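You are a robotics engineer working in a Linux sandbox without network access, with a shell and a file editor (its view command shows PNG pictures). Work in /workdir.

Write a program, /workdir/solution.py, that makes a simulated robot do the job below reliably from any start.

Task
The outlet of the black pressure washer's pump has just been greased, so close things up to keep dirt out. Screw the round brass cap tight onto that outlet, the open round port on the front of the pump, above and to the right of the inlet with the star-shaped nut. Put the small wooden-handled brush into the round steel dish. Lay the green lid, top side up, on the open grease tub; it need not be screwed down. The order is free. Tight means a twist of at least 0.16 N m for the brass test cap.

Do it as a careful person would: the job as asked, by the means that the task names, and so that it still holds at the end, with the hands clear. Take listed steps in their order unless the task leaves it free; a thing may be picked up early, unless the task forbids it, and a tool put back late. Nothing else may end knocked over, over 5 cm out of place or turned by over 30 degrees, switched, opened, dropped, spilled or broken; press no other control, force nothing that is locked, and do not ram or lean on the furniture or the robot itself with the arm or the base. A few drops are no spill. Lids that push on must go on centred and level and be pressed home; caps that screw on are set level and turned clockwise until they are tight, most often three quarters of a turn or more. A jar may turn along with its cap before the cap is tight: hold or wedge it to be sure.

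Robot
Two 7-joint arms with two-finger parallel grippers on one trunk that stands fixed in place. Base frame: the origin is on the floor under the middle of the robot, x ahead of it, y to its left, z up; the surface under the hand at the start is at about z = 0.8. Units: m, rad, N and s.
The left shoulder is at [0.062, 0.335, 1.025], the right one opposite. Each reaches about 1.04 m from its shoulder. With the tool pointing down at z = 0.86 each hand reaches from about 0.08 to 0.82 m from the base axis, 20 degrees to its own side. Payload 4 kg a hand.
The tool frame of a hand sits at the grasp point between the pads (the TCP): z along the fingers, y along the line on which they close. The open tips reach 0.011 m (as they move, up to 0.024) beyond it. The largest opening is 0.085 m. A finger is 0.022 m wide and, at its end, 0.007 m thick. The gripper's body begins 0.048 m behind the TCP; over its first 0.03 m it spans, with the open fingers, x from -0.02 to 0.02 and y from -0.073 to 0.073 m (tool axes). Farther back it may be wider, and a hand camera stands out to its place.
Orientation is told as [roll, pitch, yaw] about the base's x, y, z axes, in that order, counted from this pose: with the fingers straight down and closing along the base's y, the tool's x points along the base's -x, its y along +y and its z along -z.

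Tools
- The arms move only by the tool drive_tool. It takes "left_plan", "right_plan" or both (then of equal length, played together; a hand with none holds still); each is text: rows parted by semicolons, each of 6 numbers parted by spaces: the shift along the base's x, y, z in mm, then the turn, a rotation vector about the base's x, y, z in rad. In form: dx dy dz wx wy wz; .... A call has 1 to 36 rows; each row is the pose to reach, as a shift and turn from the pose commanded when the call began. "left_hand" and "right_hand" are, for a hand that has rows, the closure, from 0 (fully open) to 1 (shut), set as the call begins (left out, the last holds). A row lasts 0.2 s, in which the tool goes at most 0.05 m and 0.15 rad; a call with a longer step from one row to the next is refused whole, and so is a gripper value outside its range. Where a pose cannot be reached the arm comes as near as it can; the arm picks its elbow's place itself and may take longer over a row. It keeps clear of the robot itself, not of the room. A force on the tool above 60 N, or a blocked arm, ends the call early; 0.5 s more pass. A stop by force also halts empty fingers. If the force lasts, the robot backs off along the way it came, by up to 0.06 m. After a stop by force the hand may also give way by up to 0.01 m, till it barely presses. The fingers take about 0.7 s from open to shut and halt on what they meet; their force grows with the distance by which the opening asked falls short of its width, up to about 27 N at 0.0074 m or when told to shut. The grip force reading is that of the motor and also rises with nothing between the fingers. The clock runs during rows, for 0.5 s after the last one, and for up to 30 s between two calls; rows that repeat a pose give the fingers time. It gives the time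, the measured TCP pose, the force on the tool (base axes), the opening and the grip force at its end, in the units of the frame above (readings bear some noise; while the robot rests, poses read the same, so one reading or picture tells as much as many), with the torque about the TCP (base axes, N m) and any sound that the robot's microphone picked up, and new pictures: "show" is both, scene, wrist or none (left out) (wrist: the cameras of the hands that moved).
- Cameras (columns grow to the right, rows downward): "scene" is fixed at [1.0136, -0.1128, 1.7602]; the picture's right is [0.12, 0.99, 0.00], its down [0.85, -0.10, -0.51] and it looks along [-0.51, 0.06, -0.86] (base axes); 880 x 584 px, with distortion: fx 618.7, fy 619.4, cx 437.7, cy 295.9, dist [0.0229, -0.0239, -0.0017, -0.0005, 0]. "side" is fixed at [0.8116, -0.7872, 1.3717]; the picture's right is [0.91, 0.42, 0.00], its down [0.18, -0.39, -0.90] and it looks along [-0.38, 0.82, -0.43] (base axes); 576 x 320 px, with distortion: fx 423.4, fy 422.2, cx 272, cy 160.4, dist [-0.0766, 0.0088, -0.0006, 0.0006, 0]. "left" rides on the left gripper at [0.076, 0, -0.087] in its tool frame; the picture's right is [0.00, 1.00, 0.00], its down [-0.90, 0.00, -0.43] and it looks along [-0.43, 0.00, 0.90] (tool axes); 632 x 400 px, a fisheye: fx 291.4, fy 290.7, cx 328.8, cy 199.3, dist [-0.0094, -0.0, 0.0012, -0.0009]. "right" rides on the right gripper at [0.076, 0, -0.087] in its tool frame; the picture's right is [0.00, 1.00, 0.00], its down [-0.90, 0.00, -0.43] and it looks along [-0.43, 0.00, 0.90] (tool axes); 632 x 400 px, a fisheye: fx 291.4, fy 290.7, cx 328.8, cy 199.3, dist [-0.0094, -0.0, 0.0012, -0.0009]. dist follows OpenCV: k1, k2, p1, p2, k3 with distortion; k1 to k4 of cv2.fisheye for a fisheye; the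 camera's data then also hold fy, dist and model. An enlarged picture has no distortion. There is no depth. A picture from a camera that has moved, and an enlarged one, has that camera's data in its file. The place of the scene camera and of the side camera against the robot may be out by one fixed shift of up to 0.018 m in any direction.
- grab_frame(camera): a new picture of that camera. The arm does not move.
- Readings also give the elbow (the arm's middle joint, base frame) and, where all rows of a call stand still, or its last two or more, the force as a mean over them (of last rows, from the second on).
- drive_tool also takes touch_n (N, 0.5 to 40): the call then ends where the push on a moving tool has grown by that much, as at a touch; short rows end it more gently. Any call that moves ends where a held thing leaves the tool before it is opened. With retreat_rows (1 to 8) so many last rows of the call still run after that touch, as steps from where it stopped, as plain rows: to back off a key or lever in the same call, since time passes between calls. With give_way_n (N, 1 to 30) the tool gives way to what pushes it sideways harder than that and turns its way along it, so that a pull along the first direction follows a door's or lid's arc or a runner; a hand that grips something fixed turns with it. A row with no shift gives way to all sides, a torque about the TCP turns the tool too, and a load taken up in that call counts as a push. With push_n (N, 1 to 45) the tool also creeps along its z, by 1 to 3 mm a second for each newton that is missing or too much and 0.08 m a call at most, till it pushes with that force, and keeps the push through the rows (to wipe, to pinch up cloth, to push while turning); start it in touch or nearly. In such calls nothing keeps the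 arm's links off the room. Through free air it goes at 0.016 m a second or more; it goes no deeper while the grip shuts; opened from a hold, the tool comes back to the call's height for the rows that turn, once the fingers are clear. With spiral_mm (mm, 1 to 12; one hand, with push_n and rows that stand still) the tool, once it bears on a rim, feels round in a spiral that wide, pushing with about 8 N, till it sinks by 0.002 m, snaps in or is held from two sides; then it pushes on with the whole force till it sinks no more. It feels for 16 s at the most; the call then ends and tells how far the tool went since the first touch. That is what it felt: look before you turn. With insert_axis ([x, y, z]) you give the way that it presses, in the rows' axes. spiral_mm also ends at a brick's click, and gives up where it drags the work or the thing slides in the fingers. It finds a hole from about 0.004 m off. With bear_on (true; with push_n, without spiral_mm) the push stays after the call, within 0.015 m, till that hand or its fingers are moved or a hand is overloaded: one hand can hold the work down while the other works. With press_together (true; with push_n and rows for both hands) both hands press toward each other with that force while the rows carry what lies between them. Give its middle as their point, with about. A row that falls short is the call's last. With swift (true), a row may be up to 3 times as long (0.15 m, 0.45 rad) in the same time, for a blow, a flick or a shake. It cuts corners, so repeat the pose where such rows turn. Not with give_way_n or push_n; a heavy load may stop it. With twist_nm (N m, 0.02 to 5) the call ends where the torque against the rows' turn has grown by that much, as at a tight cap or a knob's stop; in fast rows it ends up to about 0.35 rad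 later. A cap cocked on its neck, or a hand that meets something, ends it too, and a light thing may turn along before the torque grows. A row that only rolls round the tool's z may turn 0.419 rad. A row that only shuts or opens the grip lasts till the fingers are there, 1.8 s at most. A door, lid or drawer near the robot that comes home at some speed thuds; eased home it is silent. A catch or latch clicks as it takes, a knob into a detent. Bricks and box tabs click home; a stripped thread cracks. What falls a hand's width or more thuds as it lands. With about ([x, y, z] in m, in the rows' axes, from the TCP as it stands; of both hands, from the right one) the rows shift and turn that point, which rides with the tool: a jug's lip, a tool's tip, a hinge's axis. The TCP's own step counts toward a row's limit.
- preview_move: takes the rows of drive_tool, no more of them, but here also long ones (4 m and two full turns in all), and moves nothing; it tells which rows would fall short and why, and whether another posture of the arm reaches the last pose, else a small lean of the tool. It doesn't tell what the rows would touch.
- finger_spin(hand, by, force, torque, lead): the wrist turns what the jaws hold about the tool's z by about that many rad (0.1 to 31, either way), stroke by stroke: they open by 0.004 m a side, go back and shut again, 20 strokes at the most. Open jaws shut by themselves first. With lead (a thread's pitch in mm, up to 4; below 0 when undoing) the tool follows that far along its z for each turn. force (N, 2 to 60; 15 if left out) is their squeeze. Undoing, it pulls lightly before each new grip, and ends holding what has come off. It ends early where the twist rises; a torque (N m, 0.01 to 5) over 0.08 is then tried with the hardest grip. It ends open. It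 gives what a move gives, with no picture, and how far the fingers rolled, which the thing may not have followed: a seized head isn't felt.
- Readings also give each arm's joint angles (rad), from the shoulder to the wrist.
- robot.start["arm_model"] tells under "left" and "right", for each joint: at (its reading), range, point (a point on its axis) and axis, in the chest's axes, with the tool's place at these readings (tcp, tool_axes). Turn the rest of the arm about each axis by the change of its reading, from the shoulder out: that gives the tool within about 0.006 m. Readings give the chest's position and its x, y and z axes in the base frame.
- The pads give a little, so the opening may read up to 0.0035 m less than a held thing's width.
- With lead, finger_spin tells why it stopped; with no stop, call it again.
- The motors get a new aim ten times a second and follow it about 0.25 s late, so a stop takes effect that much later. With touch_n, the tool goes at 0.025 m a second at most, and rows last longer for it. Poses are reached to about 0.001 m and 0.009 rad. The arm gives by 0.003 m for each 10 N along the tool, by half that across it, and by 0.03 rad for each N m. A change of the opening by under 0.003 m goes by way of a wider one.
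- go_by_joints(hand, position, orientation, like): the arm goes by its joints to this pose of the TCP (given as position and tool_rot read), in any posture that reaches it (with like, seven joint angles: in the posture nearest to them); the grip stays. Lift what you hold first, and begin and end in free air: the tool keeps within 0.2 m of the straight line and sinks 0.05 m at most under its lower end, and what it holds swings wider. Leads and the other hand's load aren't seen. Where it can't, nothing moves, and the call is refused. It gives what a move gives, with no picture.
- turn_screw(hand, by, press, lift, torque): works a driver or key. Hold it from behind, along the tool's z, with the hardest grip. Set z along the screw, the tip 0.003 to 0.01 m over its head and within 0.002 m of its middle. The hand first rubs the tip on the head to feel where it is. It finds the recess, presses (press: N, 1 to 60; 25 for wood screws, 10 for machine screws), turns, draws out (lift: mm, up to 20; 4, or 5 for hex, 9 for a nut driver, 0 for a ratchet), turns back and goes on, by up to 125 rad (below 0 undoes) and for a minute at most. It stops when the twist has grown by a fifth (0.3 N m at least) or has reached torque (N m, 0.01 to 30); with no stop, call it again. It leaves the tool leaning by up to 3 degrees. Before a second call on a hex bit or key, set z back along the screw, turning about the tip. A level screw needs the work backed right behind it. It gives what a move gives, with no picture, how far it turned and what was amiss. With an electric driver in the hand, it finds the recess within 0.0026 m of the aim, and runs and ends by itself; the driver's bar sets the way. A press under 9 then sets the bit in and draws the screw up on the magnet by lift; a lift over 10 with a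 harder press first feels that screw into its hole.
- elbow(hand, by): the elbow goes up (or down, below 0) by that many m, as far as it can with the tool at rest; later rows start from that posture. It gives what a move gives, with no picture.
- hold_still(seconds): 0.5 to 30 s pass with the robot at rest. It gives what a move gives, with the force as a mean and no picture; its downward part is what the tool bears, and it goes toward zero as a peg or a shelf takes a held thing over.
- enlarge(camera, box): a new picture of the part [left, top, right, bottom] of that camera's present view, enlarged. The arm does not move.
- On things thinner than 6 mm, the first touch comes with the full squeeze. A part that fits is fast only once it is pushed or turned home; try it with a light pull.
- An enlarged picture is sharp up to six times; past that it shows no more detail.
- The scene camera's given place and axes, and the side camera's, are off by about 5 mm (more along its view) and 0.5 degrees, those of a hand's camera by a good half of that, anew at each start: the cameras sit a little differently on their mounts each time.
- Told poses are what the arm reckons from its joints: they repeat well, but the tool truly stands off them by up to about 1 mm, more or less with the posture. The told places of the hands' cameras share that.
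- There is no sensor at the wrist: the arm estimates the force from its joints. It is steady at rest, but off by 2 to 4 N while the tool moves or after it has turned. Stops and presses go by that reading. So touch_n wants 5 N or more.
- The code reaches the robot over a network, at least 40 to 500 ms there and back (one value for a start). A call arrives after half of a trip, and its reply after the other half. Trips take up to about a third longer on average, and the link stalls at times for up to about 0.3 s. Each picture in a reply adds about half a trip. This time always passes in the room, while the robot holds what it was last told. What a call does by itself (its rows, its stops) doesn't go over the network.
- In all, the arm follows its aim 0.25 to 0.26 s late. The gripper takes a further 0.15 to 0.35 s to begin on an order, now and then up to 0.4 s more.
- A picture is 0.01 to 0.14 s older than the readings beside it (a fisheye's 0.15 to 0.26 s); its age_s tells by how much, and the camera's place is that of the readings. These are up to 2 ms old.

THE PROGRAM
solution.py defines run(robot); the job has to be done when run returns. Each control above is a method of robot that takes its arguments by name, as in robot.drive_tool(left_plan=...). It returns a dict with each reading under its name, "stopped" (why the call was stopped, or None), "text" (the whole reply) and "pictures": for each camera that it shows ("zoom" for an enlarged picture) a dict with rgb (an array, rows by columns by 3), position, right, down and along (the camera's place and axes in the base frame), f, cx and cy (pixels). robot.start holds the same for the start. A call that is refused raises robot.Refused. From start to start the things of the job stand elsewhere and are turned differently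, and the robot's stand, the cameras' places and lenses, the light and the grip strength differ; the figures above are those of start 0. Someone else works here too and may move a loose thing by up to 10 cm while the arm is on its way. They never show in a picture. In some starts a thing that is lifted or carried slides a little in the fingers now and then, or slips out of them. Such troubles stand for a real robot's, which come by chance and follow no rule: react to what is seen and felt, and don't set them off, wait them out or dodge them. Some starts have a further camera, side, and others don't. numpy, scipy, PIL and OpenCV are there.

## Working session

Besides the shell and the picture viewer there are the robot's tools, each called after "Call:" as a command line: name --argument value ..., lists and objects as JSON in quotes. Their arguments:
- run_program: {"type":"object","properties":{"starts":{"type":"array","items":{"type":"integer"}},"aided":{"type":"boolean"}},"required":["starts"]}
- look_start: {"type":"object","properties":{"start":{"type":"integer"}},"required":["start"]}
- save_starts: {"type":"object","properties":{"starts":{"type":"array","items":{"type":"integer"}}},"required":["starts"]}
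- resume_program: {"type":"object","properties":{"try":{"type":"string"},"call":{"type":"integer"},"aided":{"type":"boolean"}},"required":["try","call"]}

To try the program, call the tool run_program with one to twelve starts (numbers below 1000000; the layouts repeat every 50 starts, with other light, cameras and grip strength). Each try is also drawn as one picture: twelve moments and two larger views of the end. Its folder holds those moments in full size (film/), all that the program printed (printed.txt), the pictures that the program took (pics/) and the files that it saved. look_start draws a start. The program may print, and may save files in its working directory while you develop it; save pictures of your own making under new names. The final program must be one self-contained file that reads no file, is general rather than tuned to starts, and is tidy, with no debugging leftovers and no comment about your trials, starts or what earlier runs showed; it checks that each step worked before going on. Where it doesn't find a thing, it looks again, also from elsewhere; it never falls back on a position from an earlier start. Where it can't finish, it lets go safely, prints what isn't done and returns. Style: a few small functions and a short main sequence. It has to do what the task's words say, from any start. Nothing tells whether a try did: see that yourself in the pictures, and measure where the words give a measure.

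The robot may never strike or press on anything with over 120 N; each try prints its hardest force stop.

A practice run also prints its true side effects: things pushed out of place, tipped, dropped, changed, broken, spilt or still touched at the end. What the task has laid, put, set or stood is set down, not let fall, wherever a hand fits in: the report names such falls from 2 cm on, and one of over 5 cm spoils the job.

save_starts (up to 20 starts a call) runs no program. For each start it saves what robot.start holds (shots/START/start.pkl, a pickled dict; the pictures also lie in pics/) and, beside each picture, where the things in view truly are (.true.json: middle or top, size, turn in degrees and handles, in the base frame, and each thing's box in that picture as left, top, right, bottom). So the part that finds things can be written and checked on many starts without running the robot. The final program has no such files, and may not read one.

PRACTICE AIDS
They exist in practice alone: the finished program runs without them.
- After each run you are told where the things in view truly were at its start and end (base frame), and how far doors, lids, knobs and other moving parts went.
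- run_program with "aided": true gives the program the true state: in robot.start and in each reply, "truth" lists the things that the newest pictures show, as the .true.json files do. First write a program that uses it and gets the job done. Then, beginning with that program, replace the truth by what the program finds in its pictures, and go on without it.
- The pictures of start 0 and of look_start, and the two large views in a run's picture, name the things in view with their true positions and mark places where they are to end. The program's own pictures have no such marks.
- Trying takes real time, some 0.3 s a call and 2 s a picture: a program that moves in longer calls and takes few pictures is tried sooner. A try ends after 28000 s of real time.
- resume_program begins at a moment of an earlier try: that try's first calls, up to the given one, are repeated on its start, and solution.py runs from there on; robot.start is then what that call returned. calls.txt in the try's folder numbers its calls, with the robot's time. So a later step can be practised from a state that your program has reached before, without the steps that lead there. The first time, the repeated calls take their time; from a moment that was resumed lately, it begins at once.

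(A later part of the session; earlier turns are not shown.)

```bash
cd /workdir; cat dev/mk.sh; wc -l dev/p*.py; cat dev/p1_vision.py
```

```text
#!/bin/sh
# mk.sh [extra dev files]: builds solution.py
cd /workdir/dev; cat p1_vision.py p2_arm.py p3_job.py "$@" > ../solution.py; python -m pyflakes ../solution.py 2>/dev/null; python -m py_compile ../solution.py
  230 dev/p1_vision.py
  165 dev/p2_arm.py
  404 dev/p3_job.py
  799 total
"""Lay the lid on the grease tub, put the brush into the dish and screw the cap onto the pump's outlet.

Things are found by matching models of their outlines and colours to the pictures. Each chore begins by
looking whether it is done, and begins again when a thing has been moved or has slipped.
"""
from collections import namedtuple
from contextlib import suppress

import cv2
import numpy as np
from scipy import ndimage
from scipy.spatial.transform import Rotation

X, Y, Z = np.eye(3)
BENCH = 0.80
Pose = namedtuple("Pose", "centre axis score")


def unit(v):
    return v / (np.linalg.norm(v, axis=-1, keepdims=True) + 1e-12)


def distance(a, b):
    return np.linalg.norm(a - b)


# ---- Shapes: curves of 24 points, with z along the thing's axis and x toward the camera.

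def arc(radius, height=0.0, span=np.pi, middle=0.0):
    t = middle + np.linspace(-span, span, 24) * 23 / 24
    return np.c_[radius * np.cos(t), radius * np.sin(t), np.full(24, height)]


def flanks(radius, start, end, end_radius=None):
    return [np.linspace([0, side * radius, start], [0, side * (end_radius or radius), end], 24) for side in (-1, 1)]


def silhouette(radius, half):
    return [arc(radius, half, 1.6, np.pi), arc(radius, -half, 1.3), *flanks(radius, -half, half)]


def leaning(height, degrees, ways):
    """Resting poses (height over the bench, axis) with the axis tilted in so many directions."""
    tilt = np.radians(degrees)
    return [(height, np.array([np.sin(tilt) * np.cos(a), np.sin(tilt) * np.sin(a), np.cos(tilt)]))
            for a in np.arange(ways) * 2 * np.pi / ways]


# size: scale of its details; view: half the width of a close-up; inside, outside: where its colour is and is not;
# outline: its edges; rests: how it can lie; underside: its edges seen from the other end, if it can turn over.
Shape = namedtuple("Shape", "size view colour inside outside outline rests underside", defaults=[None])
CAP_WALL = [*silhouette(0.015, 0.0082), arc(0.015, -0.0082, 1.0)]
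SHAPES = dict(
    lid=Shape(0.035, 0.08, "green", [arc(0.012, 0.0055), arc(0.028, 0.0055)], [arc(0.05)],
              [arc(0.0354, 0.0055), arc(0.0354, 0.0055), arc(0.036, -0.0055, 0.9)],
              [(0.0055, Z), (0.039, Z), *leaning(0.029, 45, 8)]),
    tub=Shape(0.033, 0.065, "pale", [arc(0.02, -0.005), arc(0.0322)], [],
              [arc(0.033), arc(0.0313), arc(0.0313, -0.0175)], [(0.04, Z)]),
    dish=Shape(0.05, 0.105, "grey", [arc(0.05, -0.03)], [], [arc(0.075), arc(0.0711), arc(0.0645, -0.03)],
               [(0.04, Z)]),
    cap=Shape(0.015, 0.05, "brass", [arc(0.008, 0.0095), *silhouette(0.012, 0.007)], silhouette(0.019, 0.0125),
              [arc(0.0132, 0.0095), arc(0.0132, 0.0095, 1.5), arc(0.0151, 0.0077, 1.5), *CAP_WALL],
              [(0.0095, Z), (0.0095, -Z), *leaning(0.015, 90, 12)],
              [arc(0.0115, 0.0095), arc(0.0115, 0.0095, 1.5), arc(0.0141, 0.0095), *CAP_WALL]),
    brush=Shape(0.02, 0.105, "wood", flanks(0.001, -0.046, 0.046),
                [*flanks(0.01, -0.04, 0.05), *flanks(0.001, 0.052, 0.07)],
                [*flanks(0.0028, -0.047, -0.03, 0.0041), *flanks(0.0041, -0.03, 0.03),
                 *flanks(0.004, 0.03, 0.049, 0.0034), *flanks(0.0036, 0.051, 0.073), *flanks(0.004, 0.075, 0.088),
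                 arc(0.0036, 0.0494, 1.0), arc(0.0036, 0.0737, 1.0)],
                [*leaning(0.0045, 90, 40), *leaning(0.033, 90, 40)]),
    gauge=Shape(0.022, 0.06, "pale", [arc(0.009), arc(0.016)], [], [arc(0.0217)],
                [(height, -X) for height in (0.232, 0.224, 0.228, 0.236, 0.24)]),
    outlet=Shape(0.011, 0.028, "grey", [arc(0.01)], [],
                 [arc(0.011), arc(0.011), arc(0.0087), arc(0.0115, -0.001, 2.0), arc(0.0082, -0.0006)], []),
)
GLIMPSED, SEEN = 0.1, 0.3  # least agreement of a close-up with a shape that it shows in part, and in full


# ---- Pictures

def project(pic, points):
    view = np.array([pic["right"], pic["down"], pic["along"]])
    x, y, z = np.moveaxis(((points - pic["position"]) @ view.T).astype(np.float32), -1, 0)
    k = np.float32(pic.get("dist", np.zeros(5)))
    r = np.hypot(x, y) + 1e-9
    if pic.get("model") == "fisheye":
        t = np.arctan2(r, z)
        t2 = t * t
        scale = t * (1 + t2 * (k[0] + t2 * (k[1] + t2 * (k[2] + t2 * k[3])))) / r
    else:
        t = r / np.maximum(z, 1e-3)
        t2 = np.minimum(t * t, 1)
        scale = t * (1 + t2 * (k[0] + t2 * k[1])) / r
    return np.stack([pic["f"] * x * scale + pic["cx"], pic.get("fy", pic["f"]) * y * scale + pic["cy"]], -1)


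def lookup(image, pixels):
    return cv2.remap(image, pixels.astype(np.float32), None, cv2.INTER_LINEAR)


def pixels_per_metre(pic, point):
    return pic["f"] / distance(point, pic["position"])


def white_point(rgb):
    rgb = rgb.reshape(-1, 3).astype(np.float32)
    grey = rgb[(rgb.min(1) > 40) & (rgb.max(1) < 250) & (rgb.max(1) < 1.3 * rgb.min(1))]
    return np.median(grey / grey.mean(1, keepdims=True), 0) if len(grey) else np.ones(3)


def analysed(pic, white):
    """The picture with its colour masks and its edges (strength up to 1, direction as a doubled angle)."""
    rgb = np.minimum(pic["rgb"] / white, 255 / white.max()).astype(np.float32)
    gy, gx = np.gradient(cv2.GaussianBlur(np.sqrt(rgb + 10), (0, 0), 1.0), axis=(0, 1))
    power = (gx * gx + gy * gy).sum(-1)
    edges = np.dstack([(gx * gx - gy * gy).sum(-1), (2 * gx * gy).sum(-1)])
    r, g, b = np.moveaxis(cv2.GaussianBlur(rgb, (0, 0), 0.8), -1, 0)
    green, warm = np.minimum(g - r, 2.5 * (g - b)) / (g + 20), (r - b) / (r + b + 20)
    masks = dict(green=green > 0.06, brass=np.clip(12 * warm - 0.3, 0, 1) * (g > 0.6 * r), bore=g < 0.76 * r,
                 wood=(warm > 0.12) & (g < 0.85 * r),
                 pale=(green < 0.06) & (abs(warm) < 0.15) & (g > 70), grey=(green < 0.06) & (abs(warm) < 0.2))
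    return dict(pic, edges=edges / (power + 8 * np.median(power) + 0.003)[..., None],
                **{colour: mask.astype(np.float32) for colour, mask in masks.items()})


def blurred(pic, point, blur):
    return dict(pic, edges=cv2.GaussianBlur(pic["edges"], (0, 0), max(0.6, blur * pixels_per_metre(pic, point))))


def agreement(pic, shape, centres, axes):
    """How well a picture shows the shape's outline and colour at each of the poses, up to 1."""
    curves = np.concatenate([*shape.outline, *shape.inside, *shape.outside])
    sight = pic["position"] - centres
    if shape.underside:
        over = ((sight * axes).sum(-1) < 0)[:, None]
        curves = np.where(over[..., None], np.concatenate([*shape.underside, *shape.inside, *shape.outside]), curves)
        axes = np.where(over, -axes, axes)
    side = unit(np.cross(axes, sight))
    frames = np.stack([np.cross(side, axes), side, np.broadcast_to(axes, side.shape)], 1)
    pixels = project(pic, centres[:, None] + curves @ frames)
    outline, inside, outside = np.split(pixels, 24 * np.cumsum([len(shape.outline), len(shape.inside)]), 1)
    dx, dy = np.gradient(outline.reshape(-1, 24, 2), axis=1).reshape(len(centres), -1, 2).transpose(2, 0, 1)
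    edges, steps = lookup(pic["edges"], outline), np.hypot(dx, dy) + 1e-6
    along = ((edges[..., 0] * (dy * dy - dx * dx) - edges[..., 1] * 2 * dx * dy) / steps).sum(1) / steps.sum(1)
    colour = np.minimum(1, 1.25 * lookup(pic[shape.colour], inside).mean(1))
    if shape.outside:
        colour *= 1 - lookup(pic[shape.colour], outside).mean(1)
    if shape.underside:
        bore = lookup(pic["bore"], inside[:, :24]).mean(1)
        colour *= np.minimum(1, np.where(over[:, 0], 0.7 + bore, 1 - bore))
    return along * (0.05 + 0.95 * colour)


def fit(pictures, name, seeds, reach, tilt=0.0):
    """The pose near one of the seeds (centre, axis) that the pictures show best.

    Each seed starts a tribe of poses for differential evolution. As the blur lessens, the worst tribes drop out.
    """
    shape, rng = SHAPES[name], np.random.default_rng(0)
    spread = np.r_[np.broadcast_to(reach, 3), np.broadcast_to(tilt, 3)]
    seeds = np.resize(seeds, (max(len(seeds), 12), 1, 6))
    poses = seeds + rng.uniform(-spread, spread, (len(seeds), 12000 // len(seeds), 6))

    def rate(poses):
        poses[..., 3:] = unit(poses[..., 3:])
        return np.concatenate([np.mean([agreement(pic, shape, part[:, :3], part[:, 3:]) for pic in soft], 0)
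                               for part in np.array_split(poses.reshape(-1, 6), 1 + poses.size // 3000)]
                              ).reshape(len(poses), -1)

    for blur, count in zip(shape.size / np.geomspace(12, 100, 7), (14, 14, 12, 10, 8, 5, 3)):
        soft = [blurred(pic, seeds.mean(0)[0, :3], blur) for pic in pictures]
        scores = rate(poses)
        tribes = np.argsort(-scores.max(1))[:count, None]
        ranked = tribes, np.argsort(-scores)[tribes, np.arange(30)]
        poses, scores, seeds = poses[ranked], scores[ranked], seeds[tribes[:, 0]]
        tribes = np.arange(len(tribes))[:, None]
        for _ in range(100 // count):
            a, b = poses[tribes, rng.integers(30, size=(2, *scores.shape))]
            lead = poses[tribes, np.argsort(-scores)[tribes, rng.integers(5, size=scores.shape)]]
            jitter = rng.normal(0, blur / 4, poses.shape) / np.repeat([1, shape.size], 3)
            trials = poses + rng.random((*scores.shape, 1)) * (lead - poses) + 0.7 * (a - b) + jitter
            trials = np.clip(trials, seeds - 2 * spread, seeds + 2 * spread)
            better = (new := rate(trials)) > scores
            poses[better], scores[better] = trials[better], new[better]
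    best = poses.reshape(-1, 6)[scores.argmax()]
    return Pose(best[:3], best[3:], scores.max())


def resting(name, place):
    """The ways in which a thing may lie at a place on the bench, as seeds for a fit."""
    return [(np.r_[place[:2], BENCH + height], axis) for height, axis in SHAPES[name].rests]


def bench_grid(xs, ys, step):
    x, y = np.mgrid[xs[0]:xs[1]:step, ys[0]:ys[1]:step]
    return np.dstack([x, y, np.full_like(x, BENCH)])


def likely_places(pictures, name, xs=(0.2, 0.85), ys=(-0.7, 0.7)):
    """The three places on the bench where wide pictures show the thing best, the likeliest first."""
    shape = SHAPES[name]
    step = shape.size / 7
    cells = bench_grid(xs, ys, step)
    votes, views = 0, 0.5
    for pic in pictures:
        pic, best = blurred(pic, cells.mean((0, 1)), step / 2), np.zeros(cells.shape[:2])
        coloured = cv2.dilate(pic[shape.colour], np.ones((3, 3)))
        for height, axis in shape.rests:
            centres = cells + height * Z
            pixels, ahead = project(pic, centres), (centres - pic["position"]) @ pic["along"] > 0.15
            hits = np.argwhere(ahead * lookup(coloured, pixels) > 0.5)
            for k in range(0, len(hits), 5000):
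                i, j = hits[k:k + 5000].T
                best[i, j] = np.maximum(best[i, j], agreement(pic, shape, centres[i, j], axis))
        votes = votes + ndimage.maximum_filter(best, round(0.026 / step))
        views = views + ahead * lookup(np.ones_like(coloured), pixels)
    votes = ndimage.gaussian_filter(votes / views, 0.005 / step)
    for _ in range(3):
        place = cells[np.unravel_index(votes.argmax(), votes.shape)]
        votes[np.linalg.norm(cells - place, axis=-1) < 0.05] = 0
        yield place


def clutter(pic, points, own_colour=None):
    """For a table of points, 1 where the picture shows an edge nearby, other than those of the given colour."""
    near = np.ones((1 + 2 * round(0.003 * pixels_per_metre(pic, points.mean((0, 1)))),) * 2)
    strong = np.float32(np.linalg.norm(pic["edges"], axis=-1) > 0.6)
    if own_colour:
        strong *= 1 - cv2.dilate(pic[own_colour], near)
    return 1 - lookup(1 - cv2.dilate(strong, near), project(pic, points))
```

```bash
cd /workdir; cat dev/p2_arm.py
```

```text
# ---- Arms

class Setback(Exception):
    """A step did not work out, so the chore has to begin again with a fresh look."""


# Balls (x, y, z, radius; tool frame) that enclose the knuckles, the camera, the hand and the wrist.
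HULL = np.array([[0, 0.045, -0.03, 0.028], [0, -0.045, -0.03, 0.028], [0.076, 0, -0.095, 0.035],
                 [0, 0, -0.1, 0.045], [0, 0, -0.2, 0.05], [0, 0, -0.3, 0.07]])
# Boxes (least and greatest corner, from the outlet) that enclose the washer's body, its pump and its gauge.
WASHER = np.array([[[-0.022, -0.325, -0.17], [0.16, -0.03, 0.095]], [[0, -0.03, -0.17], [0.16, 0.05, 0.095]],
                   [[0.04, 0.03, 0.02], [0.08, 0.08, 0.095]]])
GAUGE_TO_OUTLET = np.array([-0.051, -0.0535, -0.067])


def attitude(yaw, lean=0.0):
    """Tool axes: fingers down, turned by yaw, then leant about the closing line (above 0: camera side up)."""
    return Rotation.from_euler("ZY", [yaw, lean]).as_matrix() @ np.diag([-1.0, 1.0, -1.0])


FACING = attitude(0, -np.pi / 2)  # the fingers point ahead, with the camera under them
HUB = np.array([0.45, -0.08, 0.95]), attitude(-1.2)  # from here the right hand tips up to FACING without a wrist flip


class Arm:
    """One arm with its camera. p, R: the tool's place and axes; load, held: what it holds, and where in the tool."""

    def __init__(self, robot, side):
        self.robot, self.side, self.sign = robot, side, 1 if side == "left" else -1
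        self.shoulder = np.add(robot.start["chest position"], robot.start["arm_model"][side]["point"][1])
        self.home = np.array([0.42, 0.44 * self.sign, 1.15])
        self.read(robot.start)
        self.lens = self.in_tool(robot.start["pictures"][side])
        self.white = white_point(self.lens["rgb"])
        self.camera_shift = np.zeros(3)
        self.washer = self.load = self.held = self.load_width = None

    def read(self, reply):
        self.p = np.array(reply[f"{self.side}_position"])
        self.R = Rotation.from_euler("xyz", reply[f"{self.side}_tool_rot"]).as_matrix() @ attitude(0)
        self.yaw = np.arctan2(-self.R[0, 1], self.R[1, 1])
        self.width, self.squeeze = reply[f"{self.side}_gripper_width"], reply[f"{self.side}_grip_force"]
        self.force = reply[f"{self.side}_wrist_force"]
        self.wrist, self.elbow = reply[f"{self.side}_joint angles"][6], reply[f"{self.side}_elbow"]
        return reply.get("stopped")

    def in_tool(self, pic):
        """The picture with its camera's place told in the tool's frame."""
        axes = {key: pic[key] @ self.R for key in ("right", "down", "along")}
        return dict(pic, position=(pic["position"] - self.p) @ self.R, **axes)

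    def bearing(self, p):
        return np.arctan2(p[1] - self.shoulder[1], p[0] - self.shoulder[0])

    def twist(self, p, R):
        """How far the wrist has to turn from its stop, where the camera is on the shoulder's side of the hand."""
        return self.sign * (np.arctan2(-R[0, 1], R[1, 1]) - self.bearing(p)) % (2 * np.pi)

    def clearance(self, p, R):
        if self.washer is None:
            return np.inf
        balls = (p + HULL[:, :3] @ R.T)[:, None]
        gaps = np.linalg.norm(balls - np.clip(balls, self.washer[:, 0], self.washer[:, 1]), axis=-1)
        return (gaps.min(1) - HULL[:, 3]).min()

    def strain(self, p, R):
        """The cost of a tool pose; infinite if it is out of reach or touches the washer."""
        twist, gap = self.twist(p, R), self.clearance(p, R)
        if gap < 0 or not 0.35 < twist < 4.5 or not 0.27 < distance(p - 0.31 * R[:, 2], self.shoulder) < 0.725:
            return np.inf
        return 0.04 * (twist - 1.8) ** 2 + 2 * (1 + R[2, 2]) + 30 * max(0.0, 0.035 - gap)

    def way(self, p, R):
        """The shift and the turn to a pose; the turn goes the way round that keeps the wrist off its stop."""
        turn = Rotation.from_matrix(R @ self.R.T).as_rotvec()
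        roll = turn @ self.R[:, 2]
        wrist = self.wrist + self.sign * (roll + self.bearing(p) - self.bearing(self.p))
        if abs(roll) > 1.5 and not -2.4 < wrist < 3.9:
            turn -= 2 * np.pi * unit(turn)
        return p - self.p, turn

    def drive(self, shift=0 * Z, turn=0 * Z, step=0.03, closure=None, **options):
        """Shift and turn evenly, then settle. Gives the reason if the move was stopped."""
        n = min(34, 1 + int(max(np.linalg.norm(shift) / step, np.linalg.norm(turn) / 0.13)))
        rows = np.outer(np.minimum(np.arange(1, n + 3) / n, 1), np.r_[1000 * shift, turn])
        options[f"{self.side}_plan"] = "; ".join(" ".join(f"{v:.4f}" for v in row) for row in rows)
        if closure is not None:
            options[f"{self.side}_hand"] = closure
        stopped = self.read(self.robot.drive_tool(**options))
        if self.load and (self.width < self.load_width / 2 or self.squeeze < 4 or "left the tool" in str(stopped)):
            name, self.load = self.load, None
            raise Setback(f"the {name} slipped out of the fingers")
        return stopped

    def move(self, p, R=None, **options):
        """Go straight to a pose through free air."""
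        R = self.R if R is None else R
        stopped = self.drive(*self.way(p, R), **options)
        if not stopped and distance(self.p, p) > 0.002:
            stopped = self.drive(*self.way(p, R), **options)
        if stopped or distance(self.p, p) > 0.006 or distance(self.R, R) > 0.08:
            raise Setback(f"the {self.side} hand did not get to {p.round(3)}: {stopped or 'out of reach'}")

    def travel(self, p, R, **options):
        """Go to a pose, by way of the hub if the hand has to tip up or down."""
        if self.R[0, 2] > 0.9 > R[0, 2]:
            self.move(self.p - 0.05 * X, FACING)
        if (self.R[0, 2] > 0.9) != (R[0, 2] > 0.9):
            self.skirt(*HUB)
        self.skirt(p, R, **options)
        self.lift_elbow()

    def lift_elbow(self):
        if self.elbow[2] < 1.18:
            self.read(self.robot.elbow(hand=self.side, by=0.3))

    def skirt(self, p, R, **options):
        """Go to a pose, drawing back from the washer where the straight way would pass too close to it."""
        shift, turn = self.way(p, R)
        gaps = [self.clearance(self.p + t * shift, Rotation.from_rotvec(t * turn).as_matrix() @ self.R)
                for t in np.linspace(0, 1, 30)]
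        if min(gaps) < min(0.03, gaps[0], gaps[-1]) - 0.005:
            clear = [self.washer[0, 0, 0] - 0.14, np.inf, np.inf]
            self.move(np.minimum(self.p, clear))
            self.move(np.minimum(p, clear), R)
        self.move(p, R, **options)

    def feel(self, p, slack):
        """Go slowly toward p till something is touched, as is expected within slack of p. Gives the way left."""
        for force in (6, 10):  # a light touch elsewhere may be noise
            if not self.drive(p - self.p, step=0.002, touch_n=force) or distance(self.p, p) < slack:
                break
        return distance(self.p, p)

    def press_in(self, direction, force):
        """Press the load on, feeling round in a spiral if it bears on a rim."""
        self.drive(push_n=force, spiral_mm=4, insert_axis=direction.tolist())

    def set_fingers(self, closure):
        for _ in range(2):
            self.drive(closure=closure)

    def park(self):
        """Go up and aside, into a posture with room on all joints."""
        if distance(self.p, self.home) < 0.01:
            return
        with suppress(Setback):
            self.travel(self.home, attitude(self.sign))
        with suppress(self.robot.Refused):
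            if self.p[2] > 1.1 and self.p[0] < 0.5:
                self.read(self.robot.go_by_joints(hand=self.side, position=self.home.tolist(),
                                                  orientation=[0, 0, self.sign], like=[0, 0.3, 0, 1.3, 0, 1.55, 2.1]))

    def look(self, point=None, half=None):
        """The camera's whole picture, or a close-up of what lies within half of a point."""
        if point is None:
            pic = self.robot.grab_frame(camera=self.side)["pictures"][self.side]
        else:
            local = (point - self.p) @ self.R + self.camera_shift
            middle, radius = project(self.lens, local), half * pixels_per_metre(self.lens, local)
            box = np.clip([middle - radius, middle + radius], 0, self.lens["rgb"].shape[1::-1])
            pic = self.robot.enlarge(camera=self.side, box=box.astype(int).ravel().tolist())["pictures"]["zoom"]
        return analysed(dict(pic, position=pic["position"] - self.R @ self.camera_shift), self.white)
```

```bash
cd /workdir; cat dev/p3_job.py; cat dev/spy.py
```

```text
# ---- Finding things

YAWS = np.arange(24) * np.pi / 12
LEANS = (0.0, -0.44, 0.5)
# Further places to look from: of the left hand, of the right hand, and the lean of both.
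LOOKOUTS = [([0.42, 0.25, 1.05], [0.42, -0.1, 1.05], 0.0), ([0.45, 0.4, 1.0], [0.45, -0.2, 1.0], -0.5)]


def easiest(arm, poses, extra=lambda p, R: 0.0):
    """Of some tool poses (p, R), the one of least cost."""
    costs = [cost if np.isinf(cost := arm.strain(*pose)) else cost + extra(*pose) for pose in poses]
    if np.isinf(min(costs)):
        raise Setback(f"the {arm.side} hand has no room at {poses[0][0].round(2)}")
    return poses[np.argmin(costs)]


def close_ups(arm, name, point, count):
    """Pictures of a point on the bench from different sides, and the tool's axes at each."""
    half, pictures, sides = SHAPES[name].view, [], []
    attitudes = [attitude(yaw, lean) for yaw in YAWS for lean in LEANS]
    poses = [(point - R[:, 2] * max(half - 0.01, BENCH + 0.09 - point[2]), R) for R in attitudes]
    for _ in range(count):
        p, R = easiest(arm, poses, lambda p, R: sum(max(0, R[:, 0] @ old[:, 0] - 0.1) for old in sides))
        arm.travel(p, R, closure=0)
        pictures.append(arm.look(point, half))
        sides.append(arm.R)
    return pictures, sides


class Workshop:
    """The arms, and what has been seen so far."""

    def __init__(self, robot):
        self.robot = robot
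        self.arms = self.left, self.right = Arm(robot, "left"), Arm(robot, "right")
        self.whites = {camera: white_point(pic["rgb"]) for camera, pic in robot.start["pictures"].items()}
        pictures = [analysed(pic, self.whites[camera]) for camera, pic in robot.start["pictures"].items()]
        self.places = {name: next(likely_places(pictures, name)) for name in ("lid", "tub", "dish", "brush", "cap")}
        self.outlet, self.close_ups, self.tight, self.upset = None, [], False, False

    def use(self, arm):
        """Get the other arm out of this one's way."""
        (self.left if arm is self.right else self.right).park()
        return arm

    def fixed_views(self):
        return [analysed(self.robot.grab_frame(camera=camera)["pictures"][camera], white)
                for camera, white in self.whites.items() if camera not in ("left", "right")]

    def guesses(self, name):
        """Places to look for a thing: where it was last, then what all cameras suggest, then views from elsewhere."""
        if name in self.places:
            yield self.places[name]
        for arm in self.arms:
            arm.park()
        fixed = self.fixed_views()
        yield from likely_places(fixed + [arm.look() for arm in self.arms], name)
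        for *places, lean in LOOKOUTS:
            pictures = list(fixed)
            for arm, place in zip(self.arms, np.array(places)):
                self.use(arm).travel(place, attitude(arm.bearing(place) + 0.6 * arm.sign, lean))
                pictures.append(arm.look())
            yield from likely_places(pictures, name)

    def measure(self, arm, name, place):
        """The pose of a thing near a place, or None. If it lies off to the side, the camera follows it."""
        tilt = 0.2 * (len(SHAPES[name].rests) > 1)
        for _ in range(3):
            self.close_ups, _ = close_ups(self.use(arm), name, resting(name, place)[0][0], 2)
            rough = fit(self.close_ups, name, resting(name, place), [0.025, 0.025, 0.006], tilt)
            if rough.score < GLIMPSED:
                break
            if distance(rough.centre[:2], place[:2]) < 0.02:
                pose = fit(self.close_ups, name, resting(name, rough.centre), [0.004, 0.004, 0.006], tilt)
                return pose if pose.score > SEEN else None
            place = rough.centre
        return None

    def find(self, name, favourite):
        """A thing's pose, and the arm that measured it: the favourite, unless the thing is too far for it."""
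        for place in self.guesses(name):
            arm = min(self.arms, key=lambda arm: distance(arm.shoulder, place))
            arm = favourite if distance(favourite.shoulder[:2], place[:2]) < 0.69 else arm
            with suppress(Setback):
                if pose := self.measure(arm, name, place):
                    self.places[name] = pose.centre
                    return pose, arm
        self.places.pop(name, None)
        raise Setback(f"the {name} was not found")

    def calibrate(self, arm, name):
        """Find how far a camera sits off its told place, by seeing a round thing from three sides."""
        for place in self.guesses(name):
            seed = resting(name, place)[0]
            with suppress(Setback):
                pictures, sides = close_ups(self.use(arm), name, seed[0], 3)
                poses = [fit([pic], name, [seed], [0.03, 0.03, 0.015]) for pic in pictures]
                model = np.vstack([np.c_[R, X, Y] for R in sides])
                offsets = np.concatenate([pose.centre - seed[0] for pose in poses])
                solution = np.linalg.lstsq(model, offsets, rcond=None)[0]
                if min(pose.score for pose in poses) > SEEN and abs(model @ solution - offsets).max() < 0.003:
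                    arm.camera_shift += solution[:3]
                    self.places[name] = seed[0] + [*solution[3:], 0]
                    return
        raise Setback(f"the {name} was not found")

    def find_washer(self):
        """Place the washer and its outlet roughly, by the dial of its gauge."""
        arm, pictures = self.use(self.right), []
        arm.park()
        for y in (-0.15, 0.0, -0.08, 0.1):
            arm.travel(np.array([0.45, y, 1.1]), attitude(-0.1, -1.05))
            pictures.append(arm.look())
            for place in likely_places(pictures, "gauge", (0.62, 1.05), (-0.35, 0.3)) if pictures[1:] else []:
                gauge = fit(pictures, "gauge", resting("gauge", place), [0.03, 0.02, 0.004])
                if gauge.score > 0.5:
                    self.outlet = gauge.centre + GAUGE_TO_OUTLET
                    self.left.washer = self.right.washer = self.outlet + WASHER
                    return arm.park()
        raise Setback("the pump was not found")

    def clear_spot(self, arm):
        """A bare place on the bench before the washer, which both arms reach."""
        cells = bench_grid(self.outlet[0] + [-0.45, -0.1], (-0.35, 0.35), 0.005)
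        pictures = self.fixed_views() + [other.look() for other in self.arms if other is not arm]
        busy = ndimage.gaussian_filter(np.mean([clutter(pic, cells) for pic in pictures], 0), 10)
        busy += sum(np.linalg.norm((cells - place)[..., :2], axis=-1) < 0.13
                    for name, place in self.places.items() if name in ("tub", "dish"))
        busy += 0.2 * np.linalg.norm(cells - arm.p, axis=-1)
        allowed = (abs(cells[..., 0] - self.outlet[0] + 0.27) < 0.08) & (abs(cells[..., 1]) < 0.16)
        return cells[allowed][busy[allowed].argmin()]


# ---- Picking up and setting down

# closure: of the fingers before the grasp; depth: of the thing's middle beyond the TCP; low: least height of the
# TCP over the bench; radius, half: of the thing as a cylinder; slope: of its axis from upright, at rest.
Grip = namedtuple("Grip", "closure depth low radius half slope")
GRIPS = dict(lid=Grip(0.0, 0.0125, 0.017, 0.036, 0.0055, 0.0),
             cap=Grip(0.42, 0.017, 0.025, 0.015, 0.0095, 0.0),
             brush=Grip(0.68, 0.017, 0.021, 0.0045, 0.07, np.pi / 2))
TIPPING = (-0.44, 0.87)  # the leans that keep the hand and its camera off the bench
CARRY = BENCH + 0.085


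def lean_for(axis, slope=0.0):
    """The lean of the tool at which an axis, given in the tool's frame, slopes that much from upright."""
    upright = np.arctan2(axis[0], -axis[2])
    return upright - np.sign(upright) * slope


def askew(name, axis):
    """Whether a thing whose axis lies so in the tool's frame is held too crookedly to be put in its place."""
    return abs(np.arccos(np.clip(-axis[2], -1, 1)) - GRIPS[name].slope) > 0.25


def grasp_cost(shop, name, pose, p, R):
    """Prefer grasps with bare bench under the fingers, from which the thing can be set the right way up."""
    grip = GRIPS[name]
    inner = 0.0425 * (1 - grip.closure)
    x, y, z = np.mgrid[-0.014:0.015:0.007, inner:inner + 0.017:0.004, -0.02:0.021:0.02].reshape(3, -1)
    fingers = p + np.array([np.c_[x, y, z], np.c_[x, -y, z]]) @ R.T
    blocked = np.min([clutter(pic, fingers, SHAPES[name].colour) for pic in shop.close_ups], 0).mean()
    axis = pose.axis @ R
    best = attitude(0, np.clip(lean_for(axis, grip.slope), *TIPPING)) @ axis
    return 12 * blocked + askew(name, axis) + abs(np.arccos(np.clip(best[2], -1, 1)) - grip.slope)


def pick(shop, arm, name, pose):
    """Take a thing from above, after a last look whether it is still there, and lift it."""
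    grip, yaws, poses = GRIPS[name], YAWS, []
    if abs(pose.axis[2]) < 0.95:
        yaws = np.arctan2(pose.axis[1], pose.axis[0]) + np.arange(0, 2 * np.pi, np.pi / (2 if name == "cap" else 1))
    for R in (attitude(yaw, lean) for yaw in yaws for lean in LEANS):
        p = pose.centre - grip.depth * R[:, 2]
        p[2] = max(p[2], BENCH - grip.low * R[2, 2] + 0.011 * abs(R[2, 0]))
        poses.append((p, R))
    p, R = easiest(arm, poses, lambda p, R: grasp_cost(shop, name, pose, p, R))
    shop.use(arm).travel(np.r_[p[:2], max(CARRY, p[2] + 0.04)], R, closure=grip.closure)
    if arm.feel(p, 0.007) > 0.007:
        raise Setback(f"the fingers touched something on their way to the {name}")
    now = fit([arm.look(pose.centre, SHAPES[name].view)], name, [pose[:2]], [0.005, 0.005, 0.001])
    if now.score < SEEN or distance(now.centre, pose.centre) > 0.006:
        raise Setback(f"the {name} has been moved")
    arm.set_fingers(1)
    if arm.width < grip.radius:
        arm.set_fingers(grip.closure)
        raise Setback(f"the fingers missed the {name}")
    arm.load, arm.load_width = name, arm.width
    arm.held = Pose((pose.centre - arm.p) @ arm.R * [1, 0, 1], pose.axis @ arm.R, pose.score)
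    del shop.places[name]
    arm.move(np.r_[p[:2], max(CARRY, p[2] + 0.04)], step=0.02)


def look_at_load(arm):
    """Measure where the held thing sits in the fingers now."""
    pic = arm.in_tool(arm.look(arm.p + arm.R @ arm.held.centre, 0.8 * SHAPES[arm.load].view))
    seeds = [(arm.held.centre + slide * Z, arm.held.axis * [1, 0, 1]) for slide in np.arange(-0.04, 0.011, 0.005)]
    held = fit([pic], arm.load, seeds, [0.002, 0.0015, 0.003], [0.15, 0, 0.15])
    if held.score < SEEN:
        raise Setback(f"the {arm.load} is not seen in the fingers")
    arm.held = held
    if askew(arm.load, held.axis):
        raise Setback(f"the {arm.load} sits askew in the fingers")


def pose_for(arm, centre, lean):
    """The easiest tool pose of that lean that brings the held thing's middle to a point."""
    attitudes = [attitude(yaw, lean) for yaw in YAWS]
    poses = [(centre - R @ arm.held.centre, R) for R in attitudes]
    return easiest(arm, poses, lambda p, R: 0.1 * distance(R, arm.R))


def release(shop, arm):
    shop.places[arm.load] = arm.p + arm.R @ arm.held.centre
    closure, arm.load = GRIPS[arm.load].closure, None
    arm.set_fingers(closure)


def put(shop, arm, p, R, height, snug=False):
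    """From that height above a tool pose, lower the held thing until it bears, let go and lift the hand."""
    arm.travel(p + height * Z, R)
    borne = arm.feel(p - 0.02 * Z, 0.023) > 0.002
    if snug and arm.p[2] > p[2] + 0.003:
        arm.press_in(-Z, 6)
        borne = arm.p[2] < p[2] + 0.003
    if borne:
        release(shop, arm)
    arm.move(arm.p + 0.06 * Z)
    if not borne:
        raise Setback(f"the {arm.load} did not come to rest in its place")


def set_down(shop, arm):
    """Set the held thing on a bare part of the bench, tipped toward the right way up."""
    grip = GRIPS[arm.load]
    lean = np.clip(lean_for(arm.held.axis, grip.slope), *TIPPING)
    up = abs((attitude(0, lean) @ arm.held.axis)[2])
    height = grip.half * up + grip.radius * np.sqrt(max(0, 1 - up * up))
    put(shop, arm, *pose_for(arm, shop.clear_spot(arm) + height * Z, lean), 0.06)


def fetch(shop, name, pose, finder, owner):
    """Get a thing into its owner's hand, fit for use. False if it first had to be set down elsewhere."""
    pick(shop, finder, name, pose)
    if finder is owner and not askew(name, owner.held.axis):
        return True
    set_down(shop, finder)
    return False


# ---- The chores. Each gives True if it finds its work done; otherwise it takes the work a stage further.

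LID_SEAT = BENCH + 0.0385  # height of the lid's middle when its skirt is down over the tub's rim
PARALLAX = 0.001 * X  # between the tub, which the camera sees from above, and the held lid, which it sees aslant


def measure_below(shop, arm, name):
    """With a thing in the hand, go beside its destination and measure that once more."""
    place = shop.places.pop(name)
    attitudes = [attitude(yaw) for yaw in YAWS]
    poses = [(np.r_[place[:2], CARRY] - 0.065 * R[:, 0], R) for R in attitudes]
    arm.travel(*easiest(arm, poses, lambda p, R: 0.1 * distance(R, arm.R) + 2 * distance(p, arm.p)))
    pose = fit([arm.look(place, SHAPES[name].view)], name, resting(name, place), [0.02, 0.02, 0.001])
    if pose.score < SEEN:
        raise Setback(f"the {name} has been moved")
    shop.places[name] = pose.centre
    return pose.centre


def cover_tub(shop):
    lid, finder = shop.find("lid", shop.left)
    if abs(lid.centre[2] - LID_SEAT) < 0.003 and lid.axis[2] > 0.997:
        return True
    if "tub" not in shop.places:
        shop.find("tub", shop.left)
    elif fetch(shop, "lid", lid, finder, shop.left):
        seat = np.r_[measure_below(shop, finder, "tub")[:2], LID_SEAT]
        look_at_load(finder)
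        R = attitude(finder.yaw, lean_for(finder.held.axis))
        put(shop, finder, seat - R @ (finder.held.centre + PARALLAX), R, 0.02, snug=True)
    return False


def stow_brush(shop):
    brush, finder = shop.find("brush", shop.right)
    middle = brush.centre + 0.021 * brush.axis
    if BENCH + 0.01 < middle[2] < BENCH + 0.04:
        dish = fit(shop.close_ups, "dish", resting("dish", middle), [0.03, 0.03, 0.002])
        if dish.score > SEEN and distance(dish.centre[:2], middle[:2]) < 0.025:
            return True
    if "dish" not in shop.places:
        shop.find("dish", shop.right)
    elif fetch(shop, "brush", brush, finder, shop.right):
        seat = np.r_[measure_below(shop, finder, "dish")[:2], BENCH + 0.029]
        R = attitude(finder.yaw, lean_for(finder.held.axis, np.radians(103)))
        put(shop, finder, seat - R @ (finder.held.centre + 0.03 * finder.held.axis), R, 0.04)
    return False


def look_at_outlet(shop):
    """The pose of the cap if it sits on the outlet; otherwise None, and the outlet is measured."""
    arm = shop.use(shop.right)
    for offset in ([-0.05, 0, 0], [-0.08, 0.02, 0], [-0.06, -0.02, -0.02]):
        arm.travel(shop.outlet + offset, FACING, closure=0)
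        pictures = [arm.look(shop.outlet, 0.04)]
        cap = fit(pictures, "cap", [(shop.outlet, -X)], [0.006, 0.002, 0.002])
        if cap.score > SEEN:
            return cap
        outlet = fit(pictures, "outlet", [(shop.outlet, -X)], 0.012)
        if outlet.score > SEEN:
            shop.outlet, shop.tight = outlet.centre, False
            return None
    raise Setback("the outlet was not found")


def start_thread(shop, arm):
    """Set the held cap on the outlet, turn it and let go if it withstands a light pull."""
    arm.travel(shop.outlet - 0.046 * X, FACING)
    look_at_load(arm)
    R = attitude(0, lean_for(arm.held.axis) - np.pi / 2)
    arm.move(shop.outlet - 0.014 * X - R @ arm.held.centre, R, step=0.01)
    arm.press_in(X, 10)
    arm.drive(turn=2 * X, push_n=10, about=(arm.R @ arm.held.centre).tolist())
    arm.drive(-0.012 * X, step=0.002)
    if arm.force[0] < 7:
        arm.move(arm.p - 0.015 * X)
        raise Setback("the cap did not take the thread")
    release(shop, arm)
    arm.move(arm.p - 0.04 * X)


def tighten(shop, arm, cap):
    arm.set_fingers(GRIPS["cap"].closure)
    arm.move(np.r_[cap.centre[0] - GRIPS["cap"].depth, shop.outlet[1:]], FACING, step=0.01)
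    for _ in range(3):
        arm.lift_elbow()
        stopped = arm.read(shop.robot.finger_spin(hand=arm.side, by=20, force=15, torque=0.3, lead=1.5))
        if stopped:
            shop.tight = "torque" in stopped
            break
    arm.move(arm.p - 0.04 * X, closure=GRIPS["cap"].closure)


def cap_outlet(shop):
    arm, cap = shop.right, look_at_outlet(shop)
    if cap and shop.tight and cap.centre[0] > shop.outlet[0] - 0.002:
        return True
    if cap:
        tighten(shop, arm, cap)
    elif fetch(shop, "cap", *shop.find("cap", arm), arm):
        start_thread(shop, arm)
    return False


# ---- Main sequence

def clear_hands(shop):
    """Set down what is still held, and take the hands away from their work."""
    for arm in shop.arms:
        if arm.load:
            set_down(shop, arm)
        elif distance(arm.p, arm.home) > 0.01:
            arm.drive(-0.05 * arm.R[:, 2])
        arm.park()
    shop.upset = False
    return True


def persist(shop, chore):
    """Work at a chore until it is seen to be done, or the attempts are used up."""
    for _ in range(10):
        try:
            if shop.upset:
                clear_hands(shop)
            if chore(shop):
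                return True
        except (Setback, shop.robot.Refused) as setback:
            print(f"Trying again: {setback}")
            shop.upset = True
    return False


def get_ready(shop):
    if shop.outlet is None:
        shop.find_washer()
    for arm, name in (shop.right, "dish"), (shop.left, "lid"):
        if not arm.camera_shift.any():
            shop.calibrate(arm, name)
    return True


def run(robot):
    shop = Workshop(robot)
    chores = {"lid on the tub": cover_tub, "brush in the dish": stow_brush, "cap tight on the outlet": cap_outlet}
    done = dict.fromkeys(chores, False)
    if persist(shop, get_ready):
        for goal in [*chores, *chores]:  # the second round checks that each result still holds
            done[goal] = persist(shop, chores[goal])
    done["hands clear"] = persist(shop, clear_hands)
    undone = [goal for goal in done if not done[goal]]
    print(f"Not done: {', '.join(undone)}." if undone else "All done.")

# ---------------------------------------------------------------- dev only
import pickle, time, sys
NAMES={'lid of the grease tub':'lid','tub of silicone grease':'tub','steel parts dish':'dish','small grease brush':'brush','brass test cap':'cap','pressure washer':'washer'}
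LOG=[]
def note(*a): LOG.append('%3d '%(SPY.n-1)+' '.join(str(x) for x in a))
class Spy:
    def __init__(s,robot):
        s._r=robot; s.start=robot.start; s.Refused=robot.Refused; s.log=[]; s.T={}; s.tag=''; s.n=0; s.hook=None; s._note('start',{},robot.start)
    def _note(s,name,kw,r):
        t={NAMES[x['name']]:x for x in r.get('truth',[]) if x['name'] in NAMES}
        s.T.update(t); f=sys._getframe(2); st=[]
        while f and f.f_code.co_name!='run': st.append(f.f_code.co_name); f=f.f_back
        s.tag='/'.join(x for x in st[::-1] if x not in('persist','drive','g','<listcomp>'))
        s.log.append(dict(n=s.n,call=name,tag=s.tag,kw={k:v for k,v in kw.items() if 'plan' not in k},truth=t,pics=list(r.get('pictures') or {}),**{k:v for k,v in r.items() if k not in('pictures','truth','arm_model')}))
        for c,p in (r.get('pictures') or {}).items(): p['id']=(s.n,c)
        s.n+=1
        if 'leant' in r.get('text',''): LOG.append('%3d LEANT %s'%(s.n-1,[l for l in r['text'].split('\n') if 'leant' in l]))
        if name=='elbow': LOG.append('%3d ELBOW %s'%(s.n-1,s.tag))
        if r.get('stopped'): LOG.append('%3d stop %s: %s'%(s.n-1,s.tag,r['stopped'][:110]))
    def __getattr__(s,name):
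        f=getattr(s._r,name)
        def g(**kw):
            r=f(**kw); s._note(name,kw,r)
            return s.hook(name,kw,r) if s.hook else r
        return g
    def at(s,name):
        if name in('outlet','gauge'): return s.at('washer')+[-.074,.1235,.036]-(GAUGE_TO_OUTLET if name=='gauge' else 0)
        return np.array(s.T[name]['centre'])+[0,0,dict(tub=.02,dish=.019).get(name,0)]
_fit=fit; FITS=[]
def fit(pictures,name,seeds,reach,tilt=0.0):
    p=_fit(pictures,name,seeds,reach,tilt); fr=sys._getframe(1); who=fr.f_code.co_name; P,R=0*Z,np.eye(3)
    if who=='look_at_load': P,R=fr.f_locals['arm'].p,fr.f_locals['arm'].R
    c,ax=P+R@p.centre,R@p.axis
    try: tr=SPY.at(name); e=np.round((c+(0.0207*ax if name=='brush' else 0)-tr)*1000,1).tolist(); t=SPY.T.get(name,{}).get('tilt')
    except KeyError: tr=e=t=None
    FITS.append(dict(n=SPY.n-1,who=who,name=name,seeds=seeds,reach=reach,tilt=tilt,P=P,R=R,truth=tr,T=SPY.T.get(name),pose=tuple(p),pics=[{k:v for k,v in q.items() if np.ndim(v)<2} for q in pictures]))
    note('fit',who,name,'%.2f'%p.score,c.round(4).tolist(),'tilt %.1f'%np.degrees(np.arccos(np.clip(ax[2],-1,1))),'| err',e,'true tilt',t)
    return p
_print=print
def print(*a): note('PRINT',*a); _print(*a)
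_run=run
def run(robot):
    global SPY
    SPY=Spy(robot); SPY.hook=globals().get('HOOK')
    try: _run(SPY)
    finally:
        pickle.dump(SPY.log,open('log.pkl','wb')); pickle.dump(FITS,open('fits.pkl','wb')); open('notes.txt','w').write('\n'.join(LOG)+'\n')
```

```bash
cd /workdir; ls runs | tail -30; cat dev/lg.py; cat dev/chk.py; grep -n "start_thread\|PRINT" runs/024*75*/notes.txt runs/024*76*/notes.txt | cut -c1-260
```

```text
021_start32
021_start35
021_start4
021_start5
021_start9
022_start13
022_start17
022_start18
022_start19
022_start20
022_start21
022_start23
022_start31
022_start32
022_start34
022_start37
022_start9
023_start9
024_start50
024_start53
024_start56
024_start62
024_start65
024_start72
024_start74
024_start75
024_start76
024_start77
024_start78
024_start79
import pickle,sys,numpy as np
from scipy.spatial.transform import Rotation as Rot
L=pickle.load(open(sys.argv[1]+'/log.pkl','rb')); name=sys.argv[2]; side=sys.argv[3]
a,b=(int(sys.argv[4]),int(sys.argv[5])) if len(sys.argv)>4 else (0,10000)
for e in L[a:b]:
    if side+'_position' not in e: print(e['n'],e['call'],e['tag']); continue
    p=np.array(e[side+'_position']); R=Rot.from_euler('xyz',e[side+'_tool_rot']).as_matrix()@np.diag([-1,1,-1])
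    t=e['truth'].get(name)
    snd=[l for l in e.get('text','').split('\n') if 'sound' in l or 'heard' in l]
    print(e['n'],e['call'][:7],e['tag'],'t',e['time_s'],np.round(p,3),'w',e[side+'_gripper_width'],'g',e[side+'_grip_force'],t and (t['centre'],t['yaw'],t['tilt'],np.round(R.T@(t['centre']-p)*1000,1).tolist()),(e.get('stopped') or '')[:60],*snd)
import pickle,sys,glob,re,numpy as np
np.set_printoptions(precision=1,suppress=True,linewidth=200)
for run in sorted(glob.glob(sys.argv[1]),key=lambda r:(r[:8],int(r.split('start')[1].split('_')[0]))):
    L=pickle.load(open(run+'/log.pkl','rb')); F=pickle.load(open(run+'/fits.pkl','rb')); T={}
    for e in L: T.update(e['truth'])
    c=lambda n:np.array(T[n]['centre'])
    spins=[(re.search(r'fingers rolled: (\S+)',e['text']).group(1),(e.get('stopped') or '')[:28]) for e in L if e['call']=='finger_spin']
    try: s='cap %s lid %s t%s brush %s'%((c('cap')-c('washer')-[-.074,.1235,.036])*1000,(c('lid')-c('tub'))*1000,T['lid']['tilt'],(c('brush')-c('dish'))*1000)
    except KeyError: s=''
    print(run[5:],len(L),s,spins)
    if len(sys.argv)>2:
        for f in F:
            p=f['pose']
            if f['who'] in('calibrate',) or (f['who']=='look_at_outlet' and f['name']=='cap' and p[2]<.05): continue
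            e=None
            if f['truth'] is not None: e=(f['P']+f['R']@(p[0]+(0.0207*p[1] if f['name']=='brush' else 0))-f['truth'])*1000
            if p[2]<.45 or (e is not None and np.linalg.norm(e)>(20 if f['name']=='gauge' else 4)): print('      ',f['n'],f['who'],f['name'],'%.2f'%p[2],e)
        for l in open(run+'/notes.txt'):
            if re.search('PRINT|LEANT|ELBOW',l) and 'All done' not in l or ' stop ' in l and not re.search(r'put/feel|press_in: stopped in row 3 \(\w+ hand\): it sank|thread/feel: stopped in row \d+ \(right hand\): the force|tighten: the twist',l): print('      ',l.strip()[:150])
runs/024_start75/notes.txt:31: 90 stop cap_outlet/start_thread/press_in: stopped in row 3 (right hand): it sank and bears again, or is held from two sides; the commanded pose is now t
runs/024_start75/notes.txt:32: 94 PRINT Trying again: the cap did not take the thread
runs/024_start75/notes.txt:34:100 PRINT Trying again: the cap slipped out of the fingers
runs/024_start75/notes.txt:40:125 stop cap_outlet/start_thread/travel/skirt/move: stopped in row 9 (right hand): the held thing left the tool; the commanded pose is now the measured one
runs/024_start75/notes.txt:41:125 PRINT Trying again: the cap slipped out of the fingers
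runs/024_start75/notes.txt:54:177 stop cap_outlet/start_thread/press_in: stopped in row 3 (right hand): it sank and bears again, or is held from two sides; the commanded pose is now t
runs/024_start75/notes.txt:64:214 PRINT All done.
runs/024_start76/notes.txt:31: 93 PRINT Trying again: the cap did not take the thread
runs/024_start76/notes.txt:48:162 PRINT All done.
```

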